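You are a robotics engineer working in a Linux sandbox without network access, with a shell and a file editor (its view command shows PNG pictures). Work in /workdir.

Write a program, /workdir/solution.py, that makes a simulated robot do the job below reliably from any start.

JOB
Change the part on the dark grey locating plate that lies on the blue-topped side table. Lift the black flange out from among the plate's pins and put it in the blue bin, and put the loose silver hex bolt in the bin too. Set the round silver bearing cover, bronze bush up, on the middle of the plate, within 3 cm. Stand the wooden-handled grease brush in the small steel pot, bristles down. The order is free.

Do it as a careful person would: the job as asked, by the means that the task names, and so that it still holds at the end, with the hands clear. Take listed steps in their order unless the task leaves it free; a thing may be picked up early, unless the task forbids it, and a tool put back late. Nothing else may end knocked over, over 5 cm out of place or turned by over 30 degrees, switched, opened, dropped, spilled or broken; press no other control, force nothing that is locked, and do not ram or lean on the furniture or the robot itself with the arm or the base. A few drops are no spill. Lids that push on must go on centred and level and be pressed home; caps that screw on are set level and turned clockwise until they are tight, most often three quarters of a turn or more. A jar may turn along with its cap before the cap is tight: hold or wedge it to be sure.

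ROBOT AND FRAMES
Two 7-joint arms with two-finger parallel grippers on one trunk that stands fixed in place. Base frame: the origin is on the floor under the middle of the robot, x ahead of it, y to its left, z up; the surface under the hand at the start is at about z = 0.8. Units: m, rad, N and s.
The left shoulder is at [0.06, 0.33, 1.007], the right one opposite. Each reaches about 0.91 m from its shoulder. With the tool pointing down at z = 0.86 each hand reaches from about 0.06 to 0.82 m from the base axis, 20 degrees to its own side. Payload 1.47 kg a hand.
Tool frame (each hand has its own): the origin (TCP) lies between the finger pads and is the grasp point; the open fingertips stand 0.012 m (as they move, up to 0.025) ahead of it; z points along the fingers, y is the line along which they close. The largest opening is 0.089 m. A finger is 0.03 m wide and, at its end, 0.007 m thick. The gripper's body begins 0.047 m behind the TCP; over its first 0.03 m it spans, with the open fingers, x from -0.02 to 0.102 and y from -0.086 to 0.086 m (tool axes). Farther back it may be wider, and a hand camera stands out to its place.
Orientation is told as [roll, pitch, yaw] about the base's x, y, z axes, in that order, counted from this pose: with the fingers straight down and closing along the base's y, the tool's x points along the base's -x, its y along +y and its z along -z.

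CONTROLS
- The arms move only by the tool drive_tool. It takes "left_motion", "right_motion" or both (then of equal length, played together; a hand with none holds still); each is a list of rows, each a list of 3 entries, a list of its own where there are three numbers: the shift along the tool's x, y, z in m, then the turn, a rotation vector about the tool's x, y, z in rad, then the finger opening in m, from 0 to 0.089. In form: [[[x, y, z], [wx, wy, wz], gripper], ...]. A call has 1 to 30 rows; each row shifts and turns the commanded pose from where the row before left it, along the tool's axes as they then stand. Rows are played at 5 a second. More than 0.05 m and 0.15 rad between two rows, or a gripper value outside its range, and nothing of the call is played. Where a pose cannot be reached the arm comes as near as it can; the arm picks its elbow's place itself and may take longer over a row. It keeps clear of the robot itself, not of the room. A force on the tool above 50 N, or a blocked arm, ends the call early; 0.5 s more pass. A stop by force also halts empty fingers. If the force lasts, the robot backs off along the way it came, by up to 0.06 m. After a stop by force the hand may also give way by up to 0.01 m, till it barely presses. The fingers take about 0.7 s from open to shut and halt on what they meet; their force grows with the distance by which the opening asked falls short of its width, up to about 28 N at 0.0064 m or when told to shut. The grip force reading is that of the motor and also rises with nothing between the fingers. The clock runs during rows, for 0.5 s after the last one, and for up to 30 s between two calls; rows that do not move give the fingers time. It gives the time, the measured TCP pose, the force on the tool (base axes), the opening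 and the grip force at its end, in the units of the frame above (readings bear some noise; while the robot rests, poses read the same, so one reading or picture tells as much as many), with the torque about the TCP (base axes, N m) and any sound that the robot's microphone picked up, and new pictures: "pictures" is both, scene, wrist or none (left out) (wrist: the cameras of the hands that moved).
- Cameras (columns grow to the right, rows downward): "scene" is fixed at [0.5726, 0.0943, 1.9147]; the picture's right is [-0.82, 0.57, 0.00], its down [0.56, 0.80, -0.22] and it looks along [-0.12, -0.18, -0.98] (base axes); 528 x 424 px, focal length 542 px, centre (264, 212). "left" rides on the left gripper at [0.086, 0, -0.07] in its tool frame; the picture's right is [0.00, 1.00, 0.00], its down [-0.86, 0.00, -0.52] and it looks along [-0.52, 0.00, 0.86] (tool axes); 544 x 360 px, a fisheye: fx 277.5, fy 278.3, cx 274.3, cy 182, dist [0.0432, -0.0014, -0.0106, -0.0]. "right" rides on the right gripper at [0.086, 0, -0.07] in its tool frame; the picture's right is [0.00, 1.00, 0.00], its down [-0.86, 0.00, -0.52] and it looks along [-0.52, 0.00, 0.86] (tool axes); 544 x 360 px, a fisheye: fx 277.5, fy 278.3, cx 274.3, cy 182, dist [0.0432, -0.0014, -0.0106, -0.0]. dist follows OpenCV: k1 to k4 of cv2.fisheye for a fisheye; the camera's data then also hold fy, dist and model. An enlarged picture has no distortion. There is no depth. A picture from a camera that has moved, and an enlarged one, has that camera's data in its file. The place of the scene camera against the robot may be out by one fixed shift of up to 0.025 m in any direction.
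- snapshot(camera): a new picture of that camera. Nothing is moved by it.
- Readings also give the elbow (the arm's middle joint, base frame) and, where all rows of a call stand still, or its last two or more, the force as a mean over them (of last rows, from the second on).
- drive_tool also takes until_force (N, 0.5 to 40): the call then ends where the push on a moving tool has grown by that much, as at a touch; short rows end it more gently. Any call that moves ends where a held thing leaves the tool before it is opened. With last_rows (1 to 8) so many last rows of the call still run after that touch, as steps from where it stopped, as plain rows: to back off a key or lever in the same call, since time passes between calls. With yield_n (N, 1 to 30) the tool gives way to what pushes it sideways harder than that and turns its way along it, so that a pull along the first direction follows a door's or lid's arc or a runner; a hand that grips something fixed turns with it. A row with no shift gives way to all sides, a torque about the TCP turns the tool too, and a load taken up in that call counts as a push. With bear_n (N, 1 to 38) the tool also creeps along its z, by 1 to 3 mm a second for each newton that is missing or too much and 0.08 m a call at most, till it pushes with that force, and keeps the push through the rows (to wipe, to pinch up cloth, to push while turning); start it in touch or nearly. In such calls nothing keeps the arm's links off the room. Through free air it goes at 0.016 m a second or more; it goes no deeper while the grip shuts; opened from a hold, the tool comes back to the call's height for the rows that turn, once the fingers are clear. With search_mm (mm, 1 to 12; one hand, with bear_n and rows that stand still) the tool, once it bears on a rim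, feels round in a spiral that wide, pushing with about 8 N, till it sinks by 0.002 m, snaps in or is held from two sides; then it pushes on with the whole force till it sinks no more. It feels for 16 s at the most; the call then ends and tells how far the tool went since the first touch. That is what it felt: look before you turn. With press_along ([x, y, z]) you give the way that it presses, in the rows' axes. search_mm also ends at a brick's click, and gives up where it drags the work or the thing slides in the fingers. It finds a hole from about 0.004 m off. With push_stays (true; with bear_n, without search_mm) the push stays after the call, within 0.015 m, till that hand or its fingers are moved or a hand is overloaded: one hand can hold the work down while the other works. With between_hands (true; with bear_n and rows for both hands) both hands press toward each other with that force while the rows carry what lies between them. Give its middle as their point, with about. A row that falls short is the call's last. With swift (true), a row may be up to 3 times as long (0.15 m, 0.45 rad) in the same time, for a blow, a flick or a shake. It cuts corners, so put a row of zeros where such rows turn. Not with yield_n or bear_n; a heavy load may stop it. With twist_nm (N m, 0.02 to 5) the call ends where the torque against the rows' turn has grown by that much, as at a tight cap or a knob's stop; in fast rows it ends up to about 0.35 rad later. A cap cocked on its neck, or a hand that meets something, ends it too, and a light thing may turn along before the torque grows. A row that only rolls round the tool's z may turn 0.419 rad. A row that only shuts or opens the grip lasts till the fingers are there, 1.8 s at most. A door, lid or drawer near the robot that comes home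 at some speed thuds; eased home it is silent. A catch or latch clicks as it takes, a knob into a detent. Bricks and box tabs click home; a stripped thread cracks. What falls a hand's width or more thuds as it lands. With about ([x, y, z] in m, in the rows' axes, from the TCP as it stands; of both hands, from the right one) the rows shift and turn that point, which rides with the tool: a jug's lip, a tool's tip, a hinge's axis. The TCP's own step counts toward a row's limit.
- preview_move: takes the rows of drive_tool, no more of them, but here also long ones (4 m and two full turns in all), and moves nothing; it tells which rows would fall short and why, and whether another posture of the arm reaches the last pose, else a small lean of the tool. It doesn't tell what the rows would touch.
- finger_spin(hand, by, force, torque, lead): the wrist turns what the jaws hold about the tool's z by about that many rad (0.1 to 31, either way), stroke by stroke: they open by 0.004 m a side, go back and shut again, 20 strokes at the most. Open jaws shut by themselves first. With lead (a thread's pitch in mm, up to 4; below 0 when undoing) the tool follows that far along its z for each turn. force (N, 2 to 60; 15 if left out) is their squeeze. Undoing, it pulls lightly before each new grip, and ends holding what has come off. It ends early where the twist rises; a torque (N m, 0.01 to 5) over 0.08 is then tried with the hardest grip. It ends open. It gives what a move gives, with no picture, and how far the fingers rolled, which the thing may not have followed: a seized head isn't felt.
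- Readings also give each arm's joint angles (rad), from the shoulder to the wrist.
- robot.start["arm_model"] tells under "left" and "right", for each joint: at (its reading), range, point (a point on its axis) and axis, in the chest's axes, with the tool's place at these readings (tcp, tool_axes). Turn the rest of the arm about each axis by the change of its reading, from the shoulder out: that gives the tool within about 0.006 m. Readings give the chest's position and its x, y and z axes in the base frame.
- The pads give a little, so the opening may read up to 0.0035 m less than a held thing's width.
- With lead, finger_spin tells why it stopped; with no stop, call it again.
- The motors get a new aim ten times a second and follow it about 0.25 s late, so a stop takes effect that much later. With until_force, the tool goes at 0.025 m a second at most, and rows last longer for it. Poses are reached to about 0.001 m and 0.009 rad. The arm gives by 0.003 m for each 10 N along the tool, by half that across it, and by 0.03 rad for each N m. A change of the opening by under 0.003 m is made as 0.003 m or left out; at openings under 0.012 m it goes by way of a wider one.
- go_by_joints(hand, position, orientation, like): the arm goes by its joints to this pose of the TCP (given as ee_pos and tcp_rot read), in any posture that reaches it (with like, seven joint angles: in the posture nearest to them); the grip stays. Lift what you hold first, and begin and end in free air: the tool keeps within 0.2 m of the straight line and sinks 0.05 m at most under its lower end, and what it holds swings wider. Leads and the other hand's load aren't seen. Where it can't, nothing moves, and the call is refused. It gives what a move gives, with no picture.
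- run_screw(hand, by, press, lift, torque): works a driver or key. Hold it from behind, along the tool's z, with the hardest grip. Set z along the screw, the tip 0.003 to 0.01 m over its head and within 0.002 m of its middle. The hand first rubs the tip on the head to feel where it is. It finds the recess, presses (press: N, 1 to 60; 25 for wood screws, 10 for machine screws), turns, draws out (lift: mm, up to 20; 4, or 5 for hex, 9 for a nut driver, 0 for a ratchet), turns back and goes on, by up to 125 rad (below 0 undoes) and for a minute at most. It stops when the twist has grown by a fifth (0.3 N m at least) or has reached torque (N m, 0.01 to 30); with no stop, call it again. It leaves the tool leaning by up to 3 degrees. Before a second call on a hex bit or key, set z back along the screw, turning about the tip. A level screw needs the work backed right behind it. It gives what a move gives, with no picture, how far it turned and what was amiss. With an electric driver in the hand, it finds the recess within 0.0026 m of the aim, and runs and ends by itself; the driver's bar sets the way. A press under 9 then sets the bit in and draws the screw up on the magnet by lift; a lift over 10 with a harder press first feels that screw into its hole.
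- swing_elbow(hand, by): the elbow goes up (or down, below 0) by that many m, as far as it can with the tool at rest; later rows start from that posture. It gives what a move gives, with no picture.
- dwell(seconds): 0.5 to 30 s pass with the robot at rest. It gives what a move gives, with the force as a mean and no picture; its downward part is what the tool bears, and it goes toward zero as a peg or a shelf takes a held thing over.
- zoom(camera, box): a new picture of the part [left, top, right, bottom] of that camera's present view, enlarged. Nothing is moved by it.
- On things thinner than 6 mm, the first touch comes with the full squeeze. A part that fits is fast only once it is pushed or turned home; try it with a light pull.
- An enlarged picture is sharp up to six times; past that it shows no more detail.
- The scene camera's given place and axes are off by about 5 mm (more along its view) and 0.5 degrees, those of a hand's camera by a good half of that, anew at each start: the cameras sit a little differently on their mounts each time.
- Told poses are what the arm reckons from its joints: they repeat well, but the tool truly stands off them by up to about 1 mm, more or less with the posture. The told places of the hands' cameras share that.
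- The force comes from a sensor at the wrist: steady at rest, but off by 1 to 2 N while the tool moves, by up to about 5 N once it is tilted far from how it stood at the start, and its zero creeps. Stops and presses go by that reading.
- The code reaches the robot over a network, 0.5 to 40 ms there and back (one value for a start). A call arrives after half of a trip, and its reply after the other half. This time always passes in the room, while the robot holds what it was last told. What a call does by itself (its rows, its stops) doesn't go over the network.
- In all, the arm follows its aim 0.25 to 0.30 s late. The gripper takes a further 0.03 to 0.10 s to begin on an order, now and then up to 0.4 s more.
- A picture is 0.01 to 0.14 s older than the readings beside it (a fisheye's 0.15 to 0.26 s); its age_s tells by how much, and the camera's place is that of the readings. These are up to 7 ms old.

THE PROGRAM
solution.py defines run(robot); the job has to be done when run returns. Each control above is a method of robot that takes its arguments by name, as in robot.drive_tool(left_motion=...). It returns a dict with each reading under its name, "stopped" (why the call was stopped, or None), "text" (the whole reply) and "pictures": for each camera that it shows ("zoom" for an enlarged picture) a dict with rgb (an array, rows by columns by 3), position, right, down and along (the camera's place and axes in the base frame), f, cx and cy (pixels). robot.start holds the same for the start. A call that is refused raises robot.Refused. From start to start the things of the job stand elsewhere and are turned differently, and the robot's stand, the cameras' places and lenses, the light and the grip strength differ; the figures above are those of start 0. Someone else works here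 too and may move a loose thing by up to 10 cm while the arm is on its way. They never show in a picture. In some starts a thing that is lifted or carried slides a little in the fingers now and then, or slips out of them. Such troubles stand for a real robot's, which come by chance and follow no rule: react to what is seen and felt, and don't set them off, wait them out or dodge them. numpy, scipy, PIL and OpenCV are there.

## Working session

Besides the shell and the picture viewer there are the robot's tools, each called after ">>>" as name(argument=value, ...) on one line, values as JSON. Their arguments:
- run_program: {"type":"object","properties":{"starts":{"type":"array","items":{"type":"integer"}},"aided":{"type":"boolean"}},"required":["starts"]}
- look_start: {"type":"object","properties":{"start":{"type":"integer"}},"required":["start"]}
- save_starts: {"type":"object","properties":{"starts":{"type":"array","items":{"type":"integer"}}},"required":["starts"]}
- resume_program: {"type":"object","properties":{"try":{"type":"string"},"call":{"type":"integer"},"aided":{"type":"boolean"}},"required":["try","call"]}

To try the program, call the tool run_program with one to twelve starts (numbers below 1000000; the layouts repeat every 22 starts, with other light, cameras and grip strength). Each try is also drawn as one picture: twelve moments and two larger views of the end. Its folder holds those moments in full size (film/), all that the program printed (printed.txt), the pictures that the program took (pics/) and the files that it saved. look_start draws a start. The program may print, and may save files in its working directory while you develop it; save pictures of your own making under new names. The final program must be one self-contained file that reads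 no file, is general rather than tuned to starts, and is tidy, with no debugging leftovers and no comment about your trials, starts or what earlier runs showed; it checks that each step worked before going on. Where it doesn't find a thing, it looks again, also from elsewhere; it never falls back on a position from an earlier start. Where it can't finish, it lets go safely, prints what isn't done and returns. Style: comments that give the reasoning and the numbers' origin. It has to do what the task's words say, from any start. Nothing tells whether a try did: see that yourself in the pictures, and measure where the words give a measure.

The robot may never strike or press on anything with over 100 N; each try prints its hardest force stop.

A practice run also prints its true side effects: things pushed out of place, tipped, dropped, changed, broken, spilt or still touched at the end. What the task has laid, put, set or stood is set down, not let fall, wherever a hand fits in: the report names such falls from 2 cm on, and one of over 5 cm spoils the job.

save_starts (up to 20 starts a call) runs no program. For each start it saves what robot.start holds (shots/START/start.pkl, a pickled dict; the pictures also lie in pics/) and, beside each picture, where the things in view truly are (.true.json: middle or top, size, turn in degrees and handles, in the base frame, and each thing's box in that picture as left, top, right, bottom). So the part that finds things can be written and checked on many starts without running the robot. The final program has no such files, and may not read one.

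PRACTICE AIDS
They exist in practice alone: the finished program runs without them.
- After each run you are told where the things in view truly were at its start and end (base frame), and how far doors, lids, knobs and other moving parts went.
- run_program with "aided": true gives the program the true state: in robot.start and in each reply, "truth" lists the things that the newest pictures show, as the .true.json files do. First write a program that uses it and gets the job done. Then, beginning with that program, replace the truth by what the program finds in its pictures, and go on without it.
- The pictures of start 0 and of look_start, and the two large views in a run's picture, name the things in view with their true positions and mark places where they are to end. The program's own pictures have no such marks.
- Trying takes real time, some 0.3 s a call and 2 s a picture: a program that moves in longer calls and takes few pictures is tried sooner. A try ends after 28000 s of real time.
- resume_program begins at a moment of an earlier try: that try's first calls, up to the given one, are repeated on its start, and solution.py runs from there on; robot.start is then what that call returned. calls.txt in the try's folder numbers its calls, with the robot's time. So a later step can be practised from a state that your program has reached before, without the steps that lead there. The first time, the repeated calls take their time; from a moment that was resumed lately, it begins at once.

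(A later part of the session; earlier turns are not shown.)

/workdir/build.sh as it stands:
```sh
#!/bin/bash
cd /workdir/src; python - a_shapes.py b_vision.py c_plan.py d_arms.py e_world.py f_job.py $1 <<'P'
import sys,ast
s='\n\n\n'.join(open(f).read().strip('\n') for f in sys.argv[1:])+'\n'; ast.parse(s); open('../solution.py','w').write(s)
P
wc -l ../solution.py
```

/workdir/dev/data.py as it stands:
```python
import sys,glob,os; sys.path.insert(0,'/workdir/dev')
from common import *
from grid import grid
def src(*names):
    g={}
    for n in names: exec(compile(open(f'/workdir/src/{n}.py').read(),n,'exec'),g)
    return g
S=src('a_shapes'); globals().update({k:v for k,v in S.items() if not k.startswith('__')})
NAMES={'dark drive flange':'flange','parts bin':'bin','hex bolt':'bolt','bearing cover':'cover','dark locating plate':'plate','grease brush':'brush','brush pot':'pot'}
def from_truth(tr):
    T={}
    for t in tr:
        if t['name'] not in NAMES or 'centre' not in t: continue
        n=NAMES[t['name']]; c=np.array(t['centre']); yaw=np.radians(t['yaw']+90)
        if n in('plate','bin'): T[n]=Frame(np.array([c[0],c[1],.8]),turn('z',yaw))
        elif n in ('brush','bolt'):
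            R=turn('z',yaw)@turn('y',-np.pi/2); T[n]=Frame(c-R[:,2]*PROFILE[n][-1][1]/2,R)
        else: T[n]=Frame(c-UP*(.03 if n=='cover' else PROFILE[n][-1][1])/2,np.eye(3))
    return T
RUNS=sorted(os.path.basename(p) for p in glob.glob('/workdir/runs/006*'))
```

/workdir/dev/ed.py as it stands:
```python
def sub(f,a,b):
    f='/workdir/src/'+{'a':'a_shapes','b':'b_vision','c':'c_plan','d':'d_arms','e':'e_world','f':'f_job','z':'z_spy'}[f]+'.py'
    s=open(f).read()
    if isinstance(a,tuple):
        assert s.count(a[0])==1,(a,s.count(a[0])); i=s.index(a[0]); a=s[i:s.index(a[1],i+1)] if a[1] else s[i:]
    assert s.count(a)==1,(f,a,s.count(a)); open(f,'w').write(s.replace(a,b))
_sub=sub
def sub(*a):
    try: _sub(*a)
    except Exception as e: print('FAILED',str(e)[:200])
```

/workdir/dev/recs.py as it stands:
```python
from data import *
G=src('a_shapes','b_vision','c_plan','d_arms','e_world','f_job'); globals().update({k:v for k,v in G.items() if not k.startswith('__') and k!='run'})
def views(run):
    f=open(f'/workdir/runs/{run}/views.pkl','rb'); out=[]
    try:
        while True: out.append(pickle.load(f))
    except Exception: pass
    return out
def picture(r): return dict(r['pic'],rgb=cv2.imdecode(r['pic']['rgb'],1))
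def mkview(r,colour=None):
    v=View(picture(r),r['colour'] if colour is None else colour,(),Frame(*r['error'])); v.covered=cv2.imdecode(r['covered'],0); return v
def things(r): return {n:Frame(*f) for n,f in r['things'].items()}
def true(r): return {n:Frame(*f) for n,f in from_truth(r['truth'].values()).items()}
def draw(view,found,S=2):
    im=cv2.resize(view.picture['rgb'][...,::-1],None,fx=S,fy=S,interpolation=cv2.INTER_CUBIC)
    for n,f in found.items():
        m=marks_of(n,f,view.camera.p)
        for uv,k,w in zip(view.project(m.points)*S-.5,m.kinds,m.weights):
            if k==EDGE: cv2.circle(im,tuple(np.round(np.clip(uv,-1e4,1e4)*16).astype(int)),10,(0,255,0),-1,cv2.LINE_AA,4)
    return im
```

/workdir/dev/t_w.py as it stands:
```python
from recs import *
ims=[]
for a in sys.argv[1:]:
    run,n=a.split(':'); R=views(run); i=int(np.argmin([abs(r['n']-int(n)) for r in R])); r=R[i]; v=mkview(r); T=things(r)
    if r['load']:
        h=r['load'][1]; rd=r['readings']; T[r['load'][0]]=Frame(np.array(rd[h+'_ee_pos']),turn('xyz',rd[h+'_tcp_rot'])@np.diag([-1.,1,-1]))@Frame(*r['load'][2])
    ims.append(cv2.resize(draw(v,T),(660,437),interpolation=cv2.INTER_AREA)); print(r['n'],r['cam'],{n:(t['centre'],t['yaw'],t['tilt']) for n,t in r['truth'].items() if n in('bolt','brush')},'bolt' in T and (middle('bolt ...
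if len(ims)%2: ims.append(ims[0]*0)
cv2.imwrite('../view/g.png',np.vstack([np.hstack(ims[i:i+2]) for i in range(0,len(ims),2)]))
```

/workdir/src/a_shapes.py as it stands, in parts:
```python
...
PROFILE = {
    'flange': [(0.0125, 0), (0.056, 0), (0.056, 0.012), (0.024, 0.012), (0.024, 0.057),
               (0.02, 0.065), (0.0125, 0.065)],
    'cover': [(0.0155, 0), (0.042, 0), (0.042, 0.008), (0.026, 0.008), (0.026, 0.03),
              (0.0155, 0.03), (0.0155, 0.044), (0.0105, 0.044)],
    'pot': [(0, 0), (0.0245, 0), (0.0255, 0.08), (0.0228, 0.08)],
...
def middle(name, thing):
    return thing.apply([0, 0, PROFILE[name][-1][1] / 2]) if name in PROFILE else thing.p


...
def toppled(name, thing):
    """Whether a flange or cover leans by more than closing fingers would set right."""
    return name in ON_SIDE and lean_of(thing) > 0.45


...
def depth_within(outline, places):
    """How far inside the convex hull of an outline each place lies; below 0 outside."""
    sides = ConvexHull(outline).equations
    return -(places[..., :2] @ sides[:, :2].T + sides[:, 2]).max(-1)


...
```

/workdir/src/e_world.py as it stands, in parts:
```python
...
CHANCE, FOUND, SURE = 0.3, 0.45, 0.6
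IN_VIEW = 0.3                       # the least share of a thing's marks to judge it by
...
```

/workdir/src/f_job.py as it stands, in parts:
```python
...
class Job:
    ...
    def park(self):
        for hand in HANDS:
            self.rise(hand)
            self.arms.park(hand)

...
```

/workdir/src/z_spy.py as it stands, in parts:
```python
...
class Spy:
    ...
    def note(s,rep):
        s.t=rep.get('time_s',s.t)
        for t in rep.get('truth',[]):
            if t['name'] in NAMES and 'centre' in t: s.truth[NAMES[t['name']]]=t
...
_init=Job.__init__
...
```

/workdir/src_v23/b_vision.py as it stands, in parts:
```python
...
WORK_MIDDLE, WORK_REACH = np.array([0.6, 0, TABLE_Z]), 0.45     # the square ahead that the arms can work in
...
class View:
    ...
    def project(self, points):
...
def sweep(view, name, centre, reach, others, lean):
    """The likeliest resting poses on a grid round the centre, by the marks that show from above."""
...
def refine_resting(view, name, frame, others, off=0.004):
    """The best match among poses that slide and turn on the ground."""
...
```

```bash
cd /workdir && grep -v '  follow' runs/025_start157/log.txt | tail -n +2 | cut -c1-175 | head -70
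```

```text
 13 162.0 survey pla 14!! bin 11!! cov 15!! pot 14!! bru 14!! bol 12!! fla 14!! missing [] [('flange', [0.544, -0.025, 0.835], 123)]
 21 185.8 survey pla 4 bin 2 cov 3 pot 3 bru 2 bol 2 fla 3 missing [] [('flange', [0.544, -0.025, 0.835], 123)]
 22 185.8 PLAN flange  left room 20 h45 t15 r-34 [ 0.532 -0.028  0.892] -> left room 10 h-40 t15 r-34 [0.426 0.199 0.895]
 24 204.0 look left flange pla 2 bin 2 cov 3 pot 3 bru 2 bol 7 fla 5
 26 208.9 look left flange pla 2 bin 2 cov 2 pot 4 bru 2 bol 6 fla 2
 28 213.4 look left flange pla 2 bin 2 cov 2 pot 4 bru 2 bol 6 fla 4
 31 218.9 look left None pla 2 bin 2 cov 2 pot 4 bru 4 bol 5 *fla 5 [-0.003 -0.025  0.06 ] 0.0119
 32 218.9   put False left room 10 h-30 t15 r-34 [0.427 0.203 0.9  ]
 36 224.1 look left bin pla 2 bin 11/-2deg!! cov 2 pot 4 bru 8!! bol 5 *fla 5 [-0.003 -0.025  0.06 ] 0.0119
 36 224.1   put False left room 8 h-30 t15 r-34 [0.425 0.198 0.9  ]
 38 230.9 look left bin pla 2 bin 12!! cov 2 pot 4 bru 8!! bol 5 *fla 6 [-0.003 -0.025  0.06 ] 0.0119
 38 230.9   put False left room 10 h-30 t15 r-34 [0.424 0.199 0.901]
 39 234.9 stop stopped in row 13 (left hand): the force on the tool changed by as much as was asked; the  [([0.4244, 0.2003, 0.8967], [0.2, 0.9, -9.3], 0.0119)]
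 40 234.9 look left bin pla 2 bin 12!! cov 2 pot 4 bru 8!! bol 5 *fla 6 [-0.003 -0.025  0.06 ] 0.0119
 42 239.6 DONE flange
 48 247.6 survey pla 3 bin 2 cov 2 pot 4 bru 2 bol 5 fla 3 missing [] [('flange', [0.433, 0.186, 0.839], 123)]
 49 247.6 PLAN bolt  left room 20 h353 t0 r0 [ 0.375 -0.009  0.826] -> left room 10 h40 t0 r0 [0.474 0.272 0.83 ]
 51 267.2 look left bolt pla 3 bin 2 cov 2 pot 4 bru 2 bol 2 fla 3
 53 271.9 look left bolt pla 3 bin 2 cov 2 pot 4 bru 4 bol 2 fla 3
 55 275.4 look left bolt pla 3 bin 2 cov 2 pot 4 bru 16!! bol 2 fla 3
 58 280.4 look left None pla 3 bin 12!! cov 2 pot 1 bru 1 fla 9!! *bol 2 [ 0.007 -0.     0.018] 0.0099
 59 280.4   put False left room 10 h60 t0 r0 [0.471 0.239 0.83 ]
 62 284.4 look left bin pla 3 bin 5 cov 2 pot 1 bru 1 fla 9!! *bol 2 [ 0.007 -0.     0.018] 0.0099
 62 284.4   put False left room 10 h60 t0 r0 [0.465 0.242 0.83 ]
 68 291.1 look left bin pla 3 bin 5 cov 2 pot 1 bru 1 fla 9!! *bol 1 [ 0.007 -0.     0.018] 0.0099
 69 294.7 stop stopped in row 10 (left hand): the force on the tool changed by as much as was asked; the  [([0.4655, 0.2421, 0.8306], [0.2, 0.0, 0.1], 0.0099)]
 74 294.7 look left bin pla 3 bin 5 cov 2 pot 1 bru 1 fla 9!! *bol 2 [ 0.007 -0.     0.018] 0.0099
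 76 299.2 DONE bolt
 83 305.9 survey pla 3 bin 5 fla 3 cov 2 pot 1 bru 1 bol 4 missing [] [('flange', [0.433, 0.186, 0.839], 123)]
 84 305.9 PLAN cover  right room 20 h20 t35 r0 [ 0.587 -0.181  0.838] -> right room 14 h50 t35 r0 [ 0.783 -0.048  0.852]
 86 315.3 look right cover pla 2 bin 5 fla 3 cov 2 pot 1 bru 1 bol 4
 88 319.5 look right cover pla 2 bin 5 fla 3 cov 2 pot 1 bru 1 bol 4
 90 323.0 look right cover pla 2 bin 5 fla 3 cov 2 pot 1 bru 1 bol 4
 93 327.9 look right None pla 3 bin 5 fla 3 pot 1 bru 1 bol 4 *cov 2 [-0.008 -0.001  0.012] 0.0503
 94 327.9   put False right room 10 h10 t35 r0 [ 0.783 -0.05   0.85 ]
 97 331.1 look right plate pla 3 bin 5 fla 3 pot 1 bru 1 bol 4 *cov 2 [-0.008 -0.001  0.012] 0.0503
 99 337.0 look right plate pla 3 bin 5 fla 3 pot 1 bru 1 bol 4 *cov 2 [-0.008 -0.001  0.012] 0.0503
100 340.4 stop stopped in row 11 (right hand): the force on the tool changed by as much as was asked; the [([0.7837, -0.0492, 0.8526], [-0.4, 0.1, -1.4], 0.0503)]
101 340.4 look right plate pla 3 bin 5 fla 3 pot 1 bru 1 bol 4 *cov 2 [-0.008 -0.001  0.012] 0.0503
103 344.6 DONE cover
110 353.6 survey pla 3 bin 5 fla 3 cov 3 pot 1 bru 1 bol 4 missing [] [('flange', [0.433, 0.186, 0.839], 123)]
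111 353.6 PLAN pot  right room 20 h30 t10 r0 [ 0.481 -0.082  0.875] -> right room 20 h30 t10 r0 [ 0.541 -0.055  0.875]
113 363.8 look right pot pla 3 bin 5 fla 3 cov 3 pot 2 bru 2 bol 4
115 366.4 look right pot pla 3 bin 5 fla 3 cov 3 pot 3 bru 2 bol 4
117 369.9 look right pot pla 3 bin 5 fla 3 cov 3 pot 2 bru 2 bol 4
120 374.1 look right None pla 3 bin 5 fla 2 cov 3 bru 2 bol 4 *pot 2 [-0.007 -0.     0.034] 0.0517
121 374.1   put False right room 20 h30 t10 r0 [ 0.541 -0.055  0.875]
123 375.8 stop stopped in row 5 (right hand): the held thing left the tool; the commanded pose is now the [([0.5383, -0.056, 1.0196], [-0.2, 0.0, 0.1], 0.0)]
123 375.8 heard thud
123 375.8 SETBACK in transfer stopped in row 5 (right hand): the held thing left the tool; the commanded pose is now the measured one
130 383.1 survey pla 3 bin 5 fla 3 cov 3 pot 3 bru 2 bol 4 missing [] [('flange', [0.433, 0.186, 0.839], 123)]
131 383.1 PLAN brush  left room 20 h359 t40 r0 [ 0.314 -0.152  0.83 ] -> left room 20 h-140 t-50 r0 [ 0.506 -0.073  0.934]
134 395.4 look left brush pla 3 bin 5 fla 3 cov 3 pot 6 bru 2 bol 4
136 400.1 look left brush pla 3 bin 5 fla 3 cov 3 pot 6 bru 2 bol 4
138 403.8 look left brush pla 3 bin 5 fla 3 cov 3 pot 6 bru 1 bol 4
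141 409.3 look left None pla 3 bin 5 fla 10!! cov 3 pot 4 bol 4 *bru 1 [0.024 0.    0.047] 0.019
142 409.3   put False left room 20 h-140 t-50 r0 [ 0.498 -0.078  0.935]
149 416.7 look left pot pla 3 bin 5 fla 10!! cov 9!! pot 4 bol 4 *bru 5 [0.022 0.001 0.049] 0.019
151 423.2 look left pot pla 3 bin 5 fla 10!! cov 9!! pot 4 bol 4 *bru 5 [0.022 0.001 0.049] 0.019
152 426.3 stop stopped in row 11 (left hand): the force on the tool changed by as much as was asked; the  [([0.4966, -0.0802, 0.9346], [-0.5, -0.7, -0.3], 0.019)]
153 426.3 look left pot pla 3 bin 5 fla 10!! cov 9!! pot 4 bol 4 *bru 4 [0.022 0.001 0.049] 0.019
155 430.6 DONE brush
162 439.1 survey pla 3 bin 5 fla 3 cov 4 pot 4 bol 4 missing [] [('flange', [0.433, 0.186, 0.839], 123)]
162 439.1 END cpu 79
```

View /workdir/runs/025_start157/film.png

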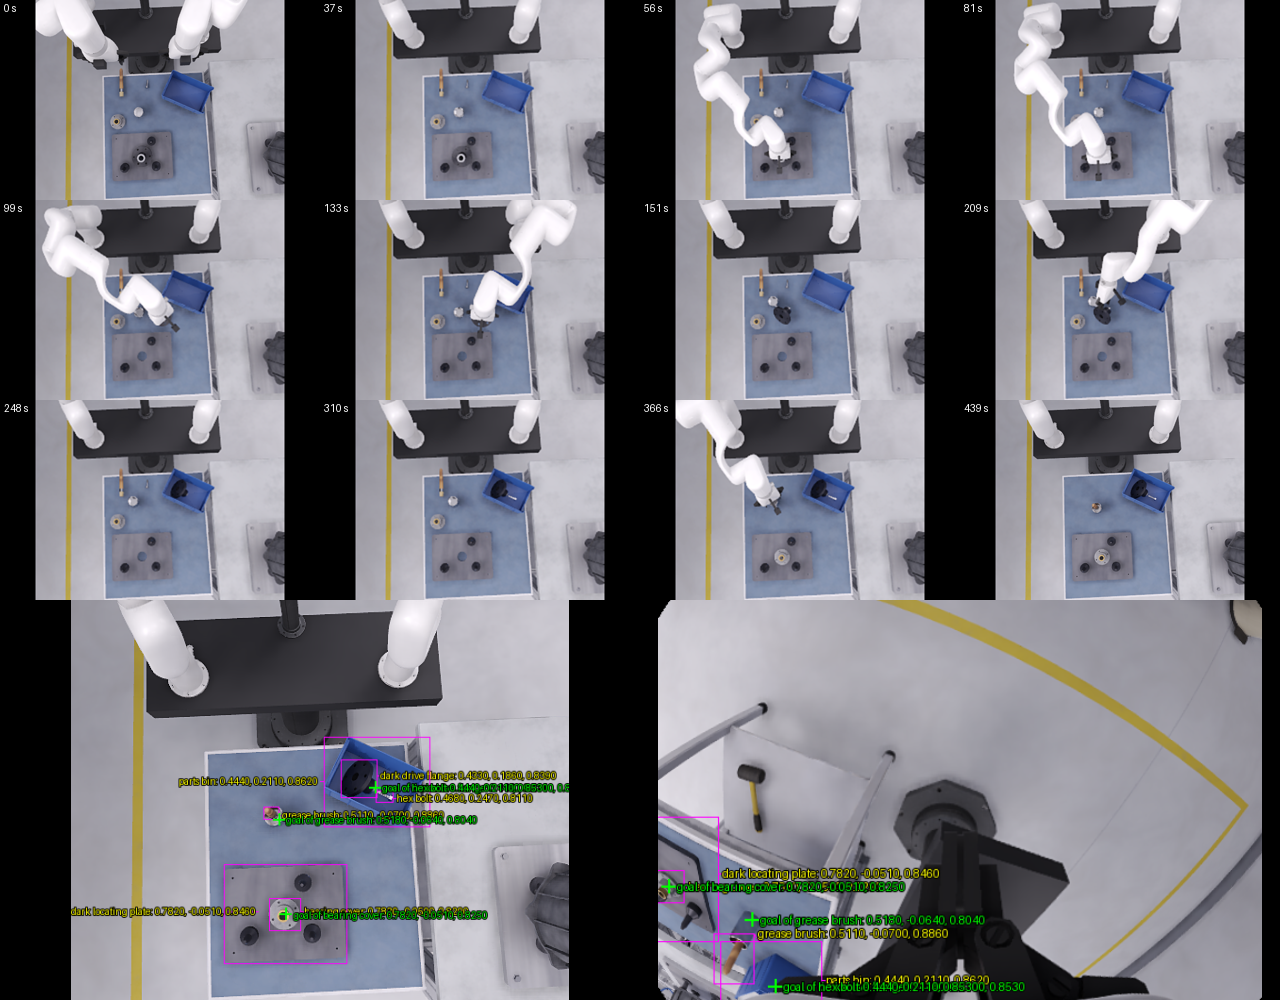

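```bash
cd /workdir/dev && python t_w.py 025_start157:28 025_start157:31 025_start157:36 025_start157:58 025_start157:141 025_start157:149 | cut -c1-20; grep -E '^1[345][0-9] ' ../runs/025_start157/log.txt | grep follow
```

```text
28 left {'bolt': ([0
31 left {'bolt': ([0
36 left {'bolt': ([0
58 left {'bolt': ([0
141 left {'bolt': ([
149 scene {'bolt': (
145 416.7   follow pot None (360, 544, 3)
```

View /workdir/view/g.png

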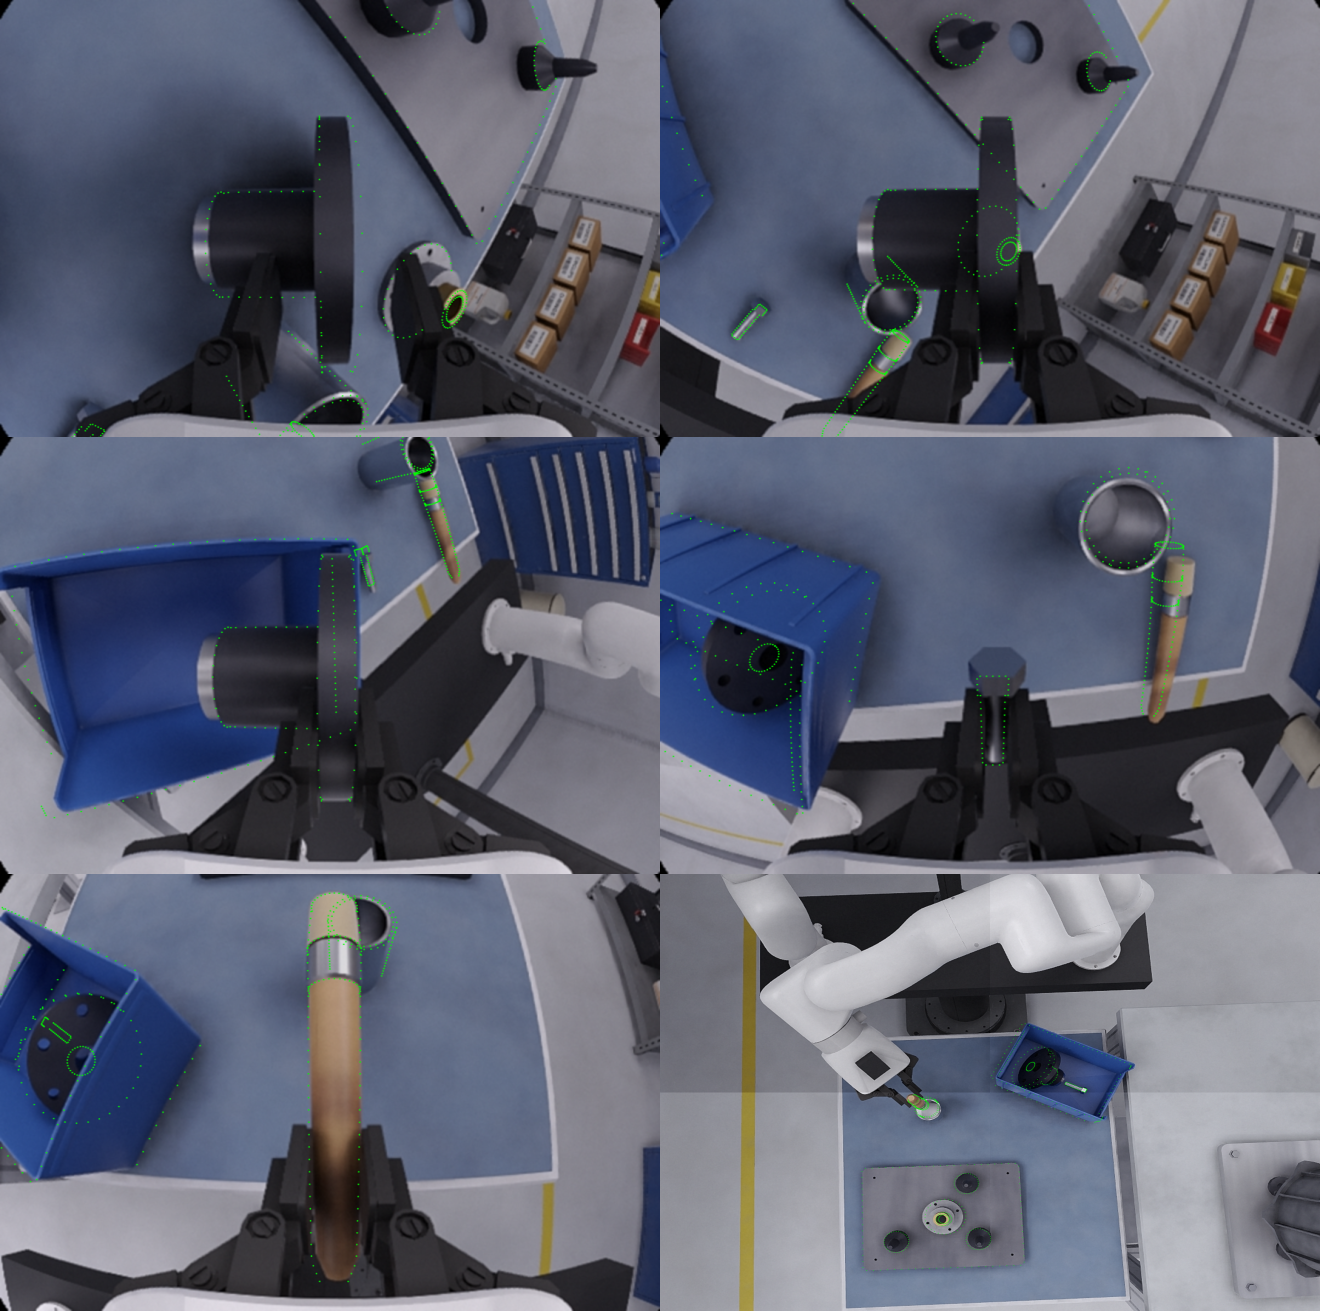

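```bash
cd /workdir/dev && python - <<'E'
from ed import sub
sub('z',"pics[h]=r.snapshot(camera=h)['pictures'][h]; a.park(h)\n    st.update(a.readings); st['pictures']=pics",
 "pics[h]=r.snapshot(camera=h)['pictures'][h]; st.update({k:v for k,v in a.readings.items() if k.startswith(h)}); a.park(h)\n    st['pictures']=pics; st['parked']=a.readings")
sub('z',"    _init(j,r)\n","    _init(j,r)\n    if 'parked' in r.start: j.arms.readings=r.start['parked']\n")
sub('z',"POT_HOME=[.541,-.055,.8]","POT_HOME=None")
E
cd ..; ./build.sh z_spy.py; for p in 018_start120:016_start120 019_start126:014_start126 020_start137:015_start137; do t=$(head -1 runs/${p%:*}/log.txt | awk '{print $2}'); echo $p $t; grep " $t s" runs/${p#*:}/calls.txt; done
```

```text
1756 ../solution.py
018_start120:016_start120 118.5
61 118.5 s go_by_joints
62 118.5 s zoom
63 118.5 s zoom
64 118.5 s zoom
65 118.5 s zoom
019_start126:014_start126 74.8
33 74.8 s go_by_joints
34 74.8 s zoom
020_start137:015_start137 175.5
100 175.5 s go_by_joints
101 175.5 s zoom
102 175.5 s zoom
```

>>> resume_program(try="014_start126", call=33, aided=true)

```text
start 126: the program ran to its end; ended at 363 s after 154 calls; force stops 0; side effects: none; picture: runs/026_start126/film.png
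truly, at the start (base frame, m): dark drive flange middle [0.78, -0.05, 0.846], turned -90.0 degrees; parts bin middle [0.401, 0.172, 0.862], turned 164.0 degrees; hex bolt middle [0.376, -0.007, 0.807], turned -90.0 degrees; bearing cover middle [0.573, -0.102, 0.815], turned 31.0 degrees; dark locating plate middle [0.78, -0.05, 0.846], turned -90.0 degrees; grease brush middle [0.36, -0.155, 0.811], turned -90.0 degrees; brush pot top [0.453, -0.081, 0.804], turned -82.0 degrees; brush pot middle [0.453, -0.081, 0.84], turned -82.0 degrees; bronze bush of cover one middle [0.573, -0.102, 0.834], slid to 0.0 (shut 0.0, open 0.014)
truly, at the end (base frame, m): dark drive flange middle [0.391, 0.142, 0.839], turned -19.0 degrees; parts bin middle [0.401, 0.172, 0.862], turned 164.0 degrees; hex bolt middle [0.411, 0.213, 0.811], turned 168.0 degrees; bearing cover middle [0.78, -0.051, 0.829], turned -37.0 degrees; dark locating plate middle [0.78, -0.05, 0.846], turned -90.0 degrees; grease brush middle [0.453, -0.081, 0.886], turned -51.0 degrees; brush pot top [0.453, -0.081, 0.804], turned -82.0 degrees
truly, parts that move: bronze bush of cover one slides from 0 (shut) to 14 (open) mm: 0 at the start, 0 to 0 on the way, 0 at the end
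```

>>> resume_program(try="016_start120", call=61, aided=true)

```text
start 120: the program ran to its end; ended at 391 s after 146 calls; force stops 0; side effects: none; picture: runs/027_start120/film.png
truly, at the start (base frame, m): dark drive flange middle [0.78, -0.05, 0.846], turned -90.0 degrees; parts bin middle [0.504, 0.163, 0.862], turned 161.0 degrees; hex bolt middle [0.376, -0.007, 0.807], turned -90.0 degrees; bearing cover middle [0.589, -0.158, 0.815], turned 110.0 degrees; dark locating plate middle [0.78, -0.05, 0.846], turned -90.0 degrees; grease brush middle [0.36, -0.155, 0.811], turned -90.0 degrees; brush pot top [0.665, 0.155, 0.804], turned -88.0 degrees; bronze bush of cover one middle [0.589, -0.158, 0.834], slid to 0.0 (shut 0.0, open 0.014); brush pot middle [0.665, 0.155, 0.84], turned -88.0 degrees
truly, at the end (base frame, m): dark drive flange middle [0.509, 0.194, 0.839], turned -8.0 degrees; parts bin middle [0.504, 0.165, 0.862], turned 160.0 degrees; hex bolt middle [0.485, 0.104, 0.811], turned 170.0 degrees; bearing cover middle [0.781, -0.047, 0.829], turned 141.0 degrees; dark locating plate middle [0.78, -0.05, 0.846], turned -90.0 degrees; grease brush middle [0.662, 0.154, 0.886], turned 161.0 degrees; brush pot top [0.665, 0.155, 0.804], turned -88.0 degrees
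truly, parts that move: bronze bush of cover one slides from 0 (shut) to 14 (open) mm: 0 at the start, 0 to 0 on the way, 0 at the end
```

>>> resume_program(try="015_start137", call=100, aided=true)

```text
start 137: the program ran to its end; ended at 363 s after 101 calls; force stops 0; side effects: none; picture: runs/028_start137/film.png
truly, at the start (base frame, m): dark drive flange middle [0.73, -0.1, 0.846], turned -90.0 degrees; parts bin middle [0.37, 0.117, 0.862], turned -49.0 degrees; hex bolt middle [0.326, -0.057, 0.807], turned -90.0 degrees; bearing cover middle [0.478, -0.271, 0.815], turned 113.0 degrees; dark locating plate middle [0.73, -0.1, 0.846], turned -90.0 degrees; grease brush middle [0.31, -0.205, 0.811], turned -90.0 degrees; brush pot top [0.534, -0.132, 0.804], turned -141.0 degrees; bronze bush of cover one middle [0.478, -0.271, 0.834], slid to 0.0 (shut 0.0, open 0.014); brush pot middle [0.534, -0.132, 0.84], turned -141.0 degrees
truly, at the end (base frame, m): dark drive flange middle [0.395, 0.133, 0.836], turned -15.0 degrees; parts bin middle [0.37, 0.117, 0.862], turned -49.0 degrees; hex bolt middle [0.321, 0.073, 0.811], turned -52.0 degrees; bearing cover middle [0.724, -0.104, 0.829], turned -86.0 degrees; dark locating plate middle [0.73, -0.1, 0.846], turned -90.0 degrees; grease brush middle [0.534, -0.131, 0.886], turned 119.0 degrees; brush pot top [0.534, -0.132, 0.804], turned -141.0 degrees
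truly, parts that move: bronze bush of cover one slides from 0 (shut) to 14 (open) mm: 0 at the start, 0 to 0 on the way, 0 at the end
Setback: no grip on the bolt is in reach and has room
```

```bash
cd /workdir && for d in runs/026_* runs/027_* runs/028_*; do echo == $d; grep -E 'PLAN|SETBACK|DONE|survey|!!' $d/log.txt | tail -n +2 | cut -c1-165 | head -16; done
```

```text
== runs/026_start126
 21 116.8 survey pla 1 bin 3 cov 1 pot 1 bru 1 bol 2 fla 1 missing [] [('flange', [0.712, -0.045, 0.879], 57)]
 22 116.8 PLAN flange  left room 2 h20 t40 r-33 [ 0.664 -0.014  0.898] -> left room 8 h-130 t40 r34 [0.411 0.17  0.886]
 45 172.2 DONE flange
 51 181.8 survey pla 1 bin 3 cov 1 pot 6 bru 3 bol 2 fla 1 missing [] [('flange', [0.391, 0.142, 0.839], 124)]
 52 181.8 PLAN bolt  left room 20 h203 t-30 r0 [ 0.367 -0.007  0.831] -> left room 6 h70 t-30 r0 [0.412 0.215 0.835]
 81 241.2 DONE bolt
 88 247.8 survey pla 1 bin 3 fla 3 cov 1 pot 1 bru 3 bol 2 missing [] [('flange', [0.391, 0.142, 0.839], 124)]
 89 247.8 PLAN cover  right room 20 h80 t35 r0 [ 0.572 -0.102  0.838] -> right room 14 h50 t35 r0 [ 0.78  -0.049  0.852]
 97 269.0 PLAN cover  right room 20 h110 t42 r0 [ 0.556 -0.046  0.838] -> right room 14 h50 t42 r0 [ 0.78  -0.051  0.852]
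116 301.5 DONE cover
123 310.2 survey pla 1 bin 3 fla 3 cov 2 pot 1 bru 0 bol 1 missing [] [('flange', [0.391, 0.142, 0.839], 124)]
124 310.2 PLAN brush  left room 20 h359 t40 r0 [ 0.313 -0.154  0.83 ] -> left room 20 h40 t-50 r0 [ 0.466 -0.07   0.934]
148 355.1 DONE brush
154 362.5 survey pla 1 bin 3 fla 3 cov 2 pot 1 bol 2 missing [] [('flange', [0.391, 0.142, 0.839], 124)]
== runs/027_start120
 21 162.4 survey pla 2 bin 3 cov 1 pot 2 bru 2 bol 661!! fla 3 missing [] [('flange', [0.419, -0.016, 0.835], 123)]
 22 162.4 PLAN flange  right room 20 h36 t0 r34 [ 0.425 -0.02   0.894] -> right room 10 h-20 t0 r34 [0.514 0.187 0.897]
 24 179.4 look right flange pla 2 bin 3 cov 1 pot 2 bru 1 bol 661!! fla 1
 26 184.1 look right flange pla 2 bin 3 cov 1 pot 2 bru 1 bol 661!! fla 2
 32 188.5 look right flange pla 2 bin 3 cov 1 pot 2 bru 1 bol 661!! fla 2
 35 195.3 look right None pla 2 bin 2 cov 1 pot 2 bru 1 bol 661!! *fla 0 [-0.001  0.026  0.052] 0.0119
 39 199.5 look right bin pla 2 bin 2 cov 1 pot 2 bru 1 bol 661!! *fla 1 [-0.     0.026  0.052] 0.0119
 41 206.2 look right bin pla 2 bin 2 cov 1 pot 2 bru 1 bol 661!! *fla 2 [0.001 0.026 0.051] 0.0119
 43 210.0 look right bin pla 2 bin 2 cov 1 pot 2 bru 1 bol 661!! *fla 1 [0.001 0.026 0.051] 0.0119
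 45 215.3 DONE flange
 52 223.7 survey pla 2 bin 2 cov 1 pot 2 bru 1 bol 3 fla 2 missing [] [('flange', [0.509, 0.194, 0.839], 123)]
 53 223.7 PLAN bolt  left room 20 h367 t0 r0 [ 0.372 -0.005  0.826] -> left room 6 h-110 t0 r0 [0.485 0.108 0.83 ]
 80 276.4 DONE bolt
 87 286.5 survey pla 2 bin 2 fla 2 cov 2 pot 2 bru 0 bol 2 missing [] [('flange', [0.509, 0.194, 0.839], 123)]
 88 286.5 PLAN cover  right room 20 h20 t42 r0 [ 0.589 -0.16   0.838] -> right room 14 h50 t42 r0 [ 0.782 -0.05   0.852]
107 326.5 DONE cover
== runs/028_start137
 21 224.9 survey pla 1 bin 3 fla 3 pot 1 bru 4 bol 142!! cov 2 missing [] [('cover', [0.468, 0.055, 0.83], 128)]
 21 224.9 SETBACK in transfer no grip on the bolt is in reach and has room
 25 224.9 survey pla 0 bin 4 fla 3 cov 2 pot 1 bru 4 bol 2 missing [] [('cover', [0.468, 0.055, 0.83], 128)]
 26 224.9 PLAN cover  right room 8 h119 t47 r0 [0.48  0.037 0.829] -> right room 14 h-130 t-49 r0 [ 0.727 -0.104  0.87 ]
 62 297.9 DONE cover
 68 304.6 survey pla 2 bin 2 fla 3 cov 1 pot 1 bru 4 bol 3 missing [] []
 69 304.6 PLAN brush  left room 20 h359 t20 r0 [ 0.28  -0.201  0.83 ] -> left room 14 h60 t-70 r0 [ 0.543 -0.115  0.916]
 93 352.9 DONE brush
101 362.4 survey pla 2 bin 2 fla 3 cov 1 pot 1 bol 3 missing [] []
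```

```bash
cd /workdir/dev && cat > t_fb.py <<'E'
from recs import *
ims=[]
for a in sys.argv[1:]:
    run_,n=a.split(':'); R=views(run_); i=[k for k,r in enumerate(R) if r['n']==int(n)][0]; r=R[i]; v=mkview(r); T=things(R[i+1]); o={k:f for k,f in T.items() if k!='bolt'}
    tb=true(r)['bolt']; o2={k:f for k,f in o.items() if not toppled(k,f)}
    for lab,f in(('false',T['bolt']),('true',tb)):
        m=refine_resting(v,'bolt',f,o2); m2=refine_resting(v,'bolt',f,o); c=middle('bolt',m.frame)
        print(a,lab,c.round(3),'fit %.2f seen %.2f | %.2f %.2f'%(m.fit,m.seen,m2.fit,m2.seen),'depth %.3f'%depth_within(R[i+1]['table'],c))
        u,w=v.project(c).astype(int); im=np.pad(draw(v,{'bolt':m.frame},3),((180,180),(180,180),(0,0))); ims.append(im[w*3+20:w*3+340,u*3+20:u*3+340])
    print([ (p[:2].round(2).tolist()) for p,y in sweep(v,'bolt',WORK_MIDDLE,WORK_REACH,o2,np.pi/2)[:12]])
cv2.imwrite('../view/g.png',np.hstack(ims))
E
python t_fb.py 027_start120:21 028_start137:21
```

```text
027_start120:21 false [ 1.001 -0.222  0.808] fit 0.70 seen 0.61 | 0.70 0.61 depth -0.005
027_start120:21 true [ 0.37  -0.012  0.807] fit 0.07 seen 1.00 | 0.00 0.00 depth 0.025
[[0.32, -0.19], [0.41, 0.32], [0.89, 0.32], [0.32, -0.12], [1.0, -0.22], [0.44, -0.04], [0.75, 0.32], [0.78, 0.32], [0.87, 0.32], [0.82, 0.32], [0.54, 0.32], [0.48, 0.32]]
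028_start137:21 false [0.457 0.034 0.808] fit 0.55 seen 1.00 | 0.00 0.00 depth 0.206
028_start137:21 true [0.322 0.075 0.811] fit 0.58 seen 1.00 | 0.58 1.00 depth 0.076
[[0.49, 0.06], [0.47, 0.04], [0.46, 0.03], [0.27, -0.16], [0.56, 0.27], [0.27, -0.23], [0.32, 0.08], [0.27, 0.21], [0.33, 0.27], [0.27, -0.06], [0.43, 0.11], [0.46, 0.27]]
```

View /workdir/view/g.png

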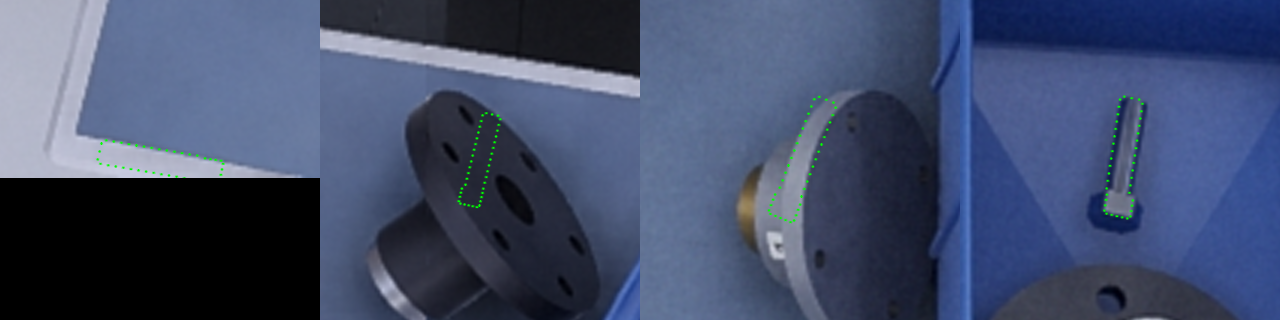

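```bash
cd /workdir/dev && python - <<'E'
from ed import sub
sub('e',('''        """A good match, and on the table''','''    def note('''),'''        """A good match, and on the table: the yellow line on the floor has the brush's
        colour and width, and the pale edging round the blue top has the bolt's."""
        if match.fit < FOUND or match.seen < IN_VIEW:
            return False
        overhang = 0.0 if name == 'bolt' else 0.03
        return name not in PROFILE or depth_within(self.table, middle(name, match.frame)) > -overhang

''')
sub('b','others, lean)[:5] for end','others, lean)[:8] for end')
E
cd ..; ./build.sh && python dev/lint.py; ./build.sh z_spy.py; grep -v '  follow' runs/026_start126/log.txt | sed -n 4,16p | cut -c1-170; for d in runs/0{09,11,12,13,14,15,16,21,23,24}_*; do n=$(grep -c -E 'left the tool|slipped' $d/printed.txt); [ $n -ge 2 ] && echo -n "${d#*start}:$n "; done
```

```text
1677 ../solution.py
long []
blank runs [] trailing 0
1758 ../solution.py
 22 116.8 PLAN flange  left room 2 h20 t40 r-33 [ 0.664 -0.014  0.898] -> left room 8 h-130 t40 r34 [0.411 0.17  0.886]
 24 134.4 look left flange pla 0 bin 3 cov 1 pot 1 bru 1 bol 2 fla 1
 26 139.6 look left flange pla 0 bin 3 cov 1 pot 1 bru 1 bol 2 fla 1
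 28 143.8 look left flange pla 0 bin 3 cov 1 pot 1 bru 1 bol 2 fla 1
 31 149.9 look left None pla 1 bin 3 cov 1 pot 1 bru 1 bol 2 *fla 1 [-0.001  0.027  0.054] 0.012
 32 149.9   put False left room 8 h-130 t40 r34 [0.411 0.17  0.888]
 35 157.1 look left bin pla 1 bin 4 cov 2 pot 6 bru 3 bol 2 *fla 1 [-0.006  0.027  0.053] 0.012
 35 157.1   put False left room 4 h-130 t40 r34 [0.411 0.17  0.889]
 37 163.6 look left bin pla 1 bin 3 cov 2 pot 6 bru 3 bol 2 *fla 1 [-0.006  0.027  0.054] 0.012
 38 167.1 stop stopped in row 11 (left hand): the force on the tool changed by as much as was asked; the  [([0.411, 0.1702, 0.8907], [-0.5, 0.5, -9.7], 0.012)]
 43 167.1 look left bin pla 1 bin 3 cov 2 pot 6 bru 3 bol 2 *fla 0 [-0.006  0.027  0.054] 0.012
 45 172.2 DONE flange
 51 181.8 survey pla 1 bin 3 cov 1 pot 6 bru 3 bol 2 fla 1 missing [] [('flange', [0.391, 0.142, 0.839], 124)]
42:5 42:2 47:2 70:3 77:2 110:2 111:2 121:5 127:2 128:2 129:4 126:2 129:5 143:2 110:2 121:4 128:2 131:3 42:3 70:2 151:2 154:2 159:2 157:3 176:3 157:7 
```

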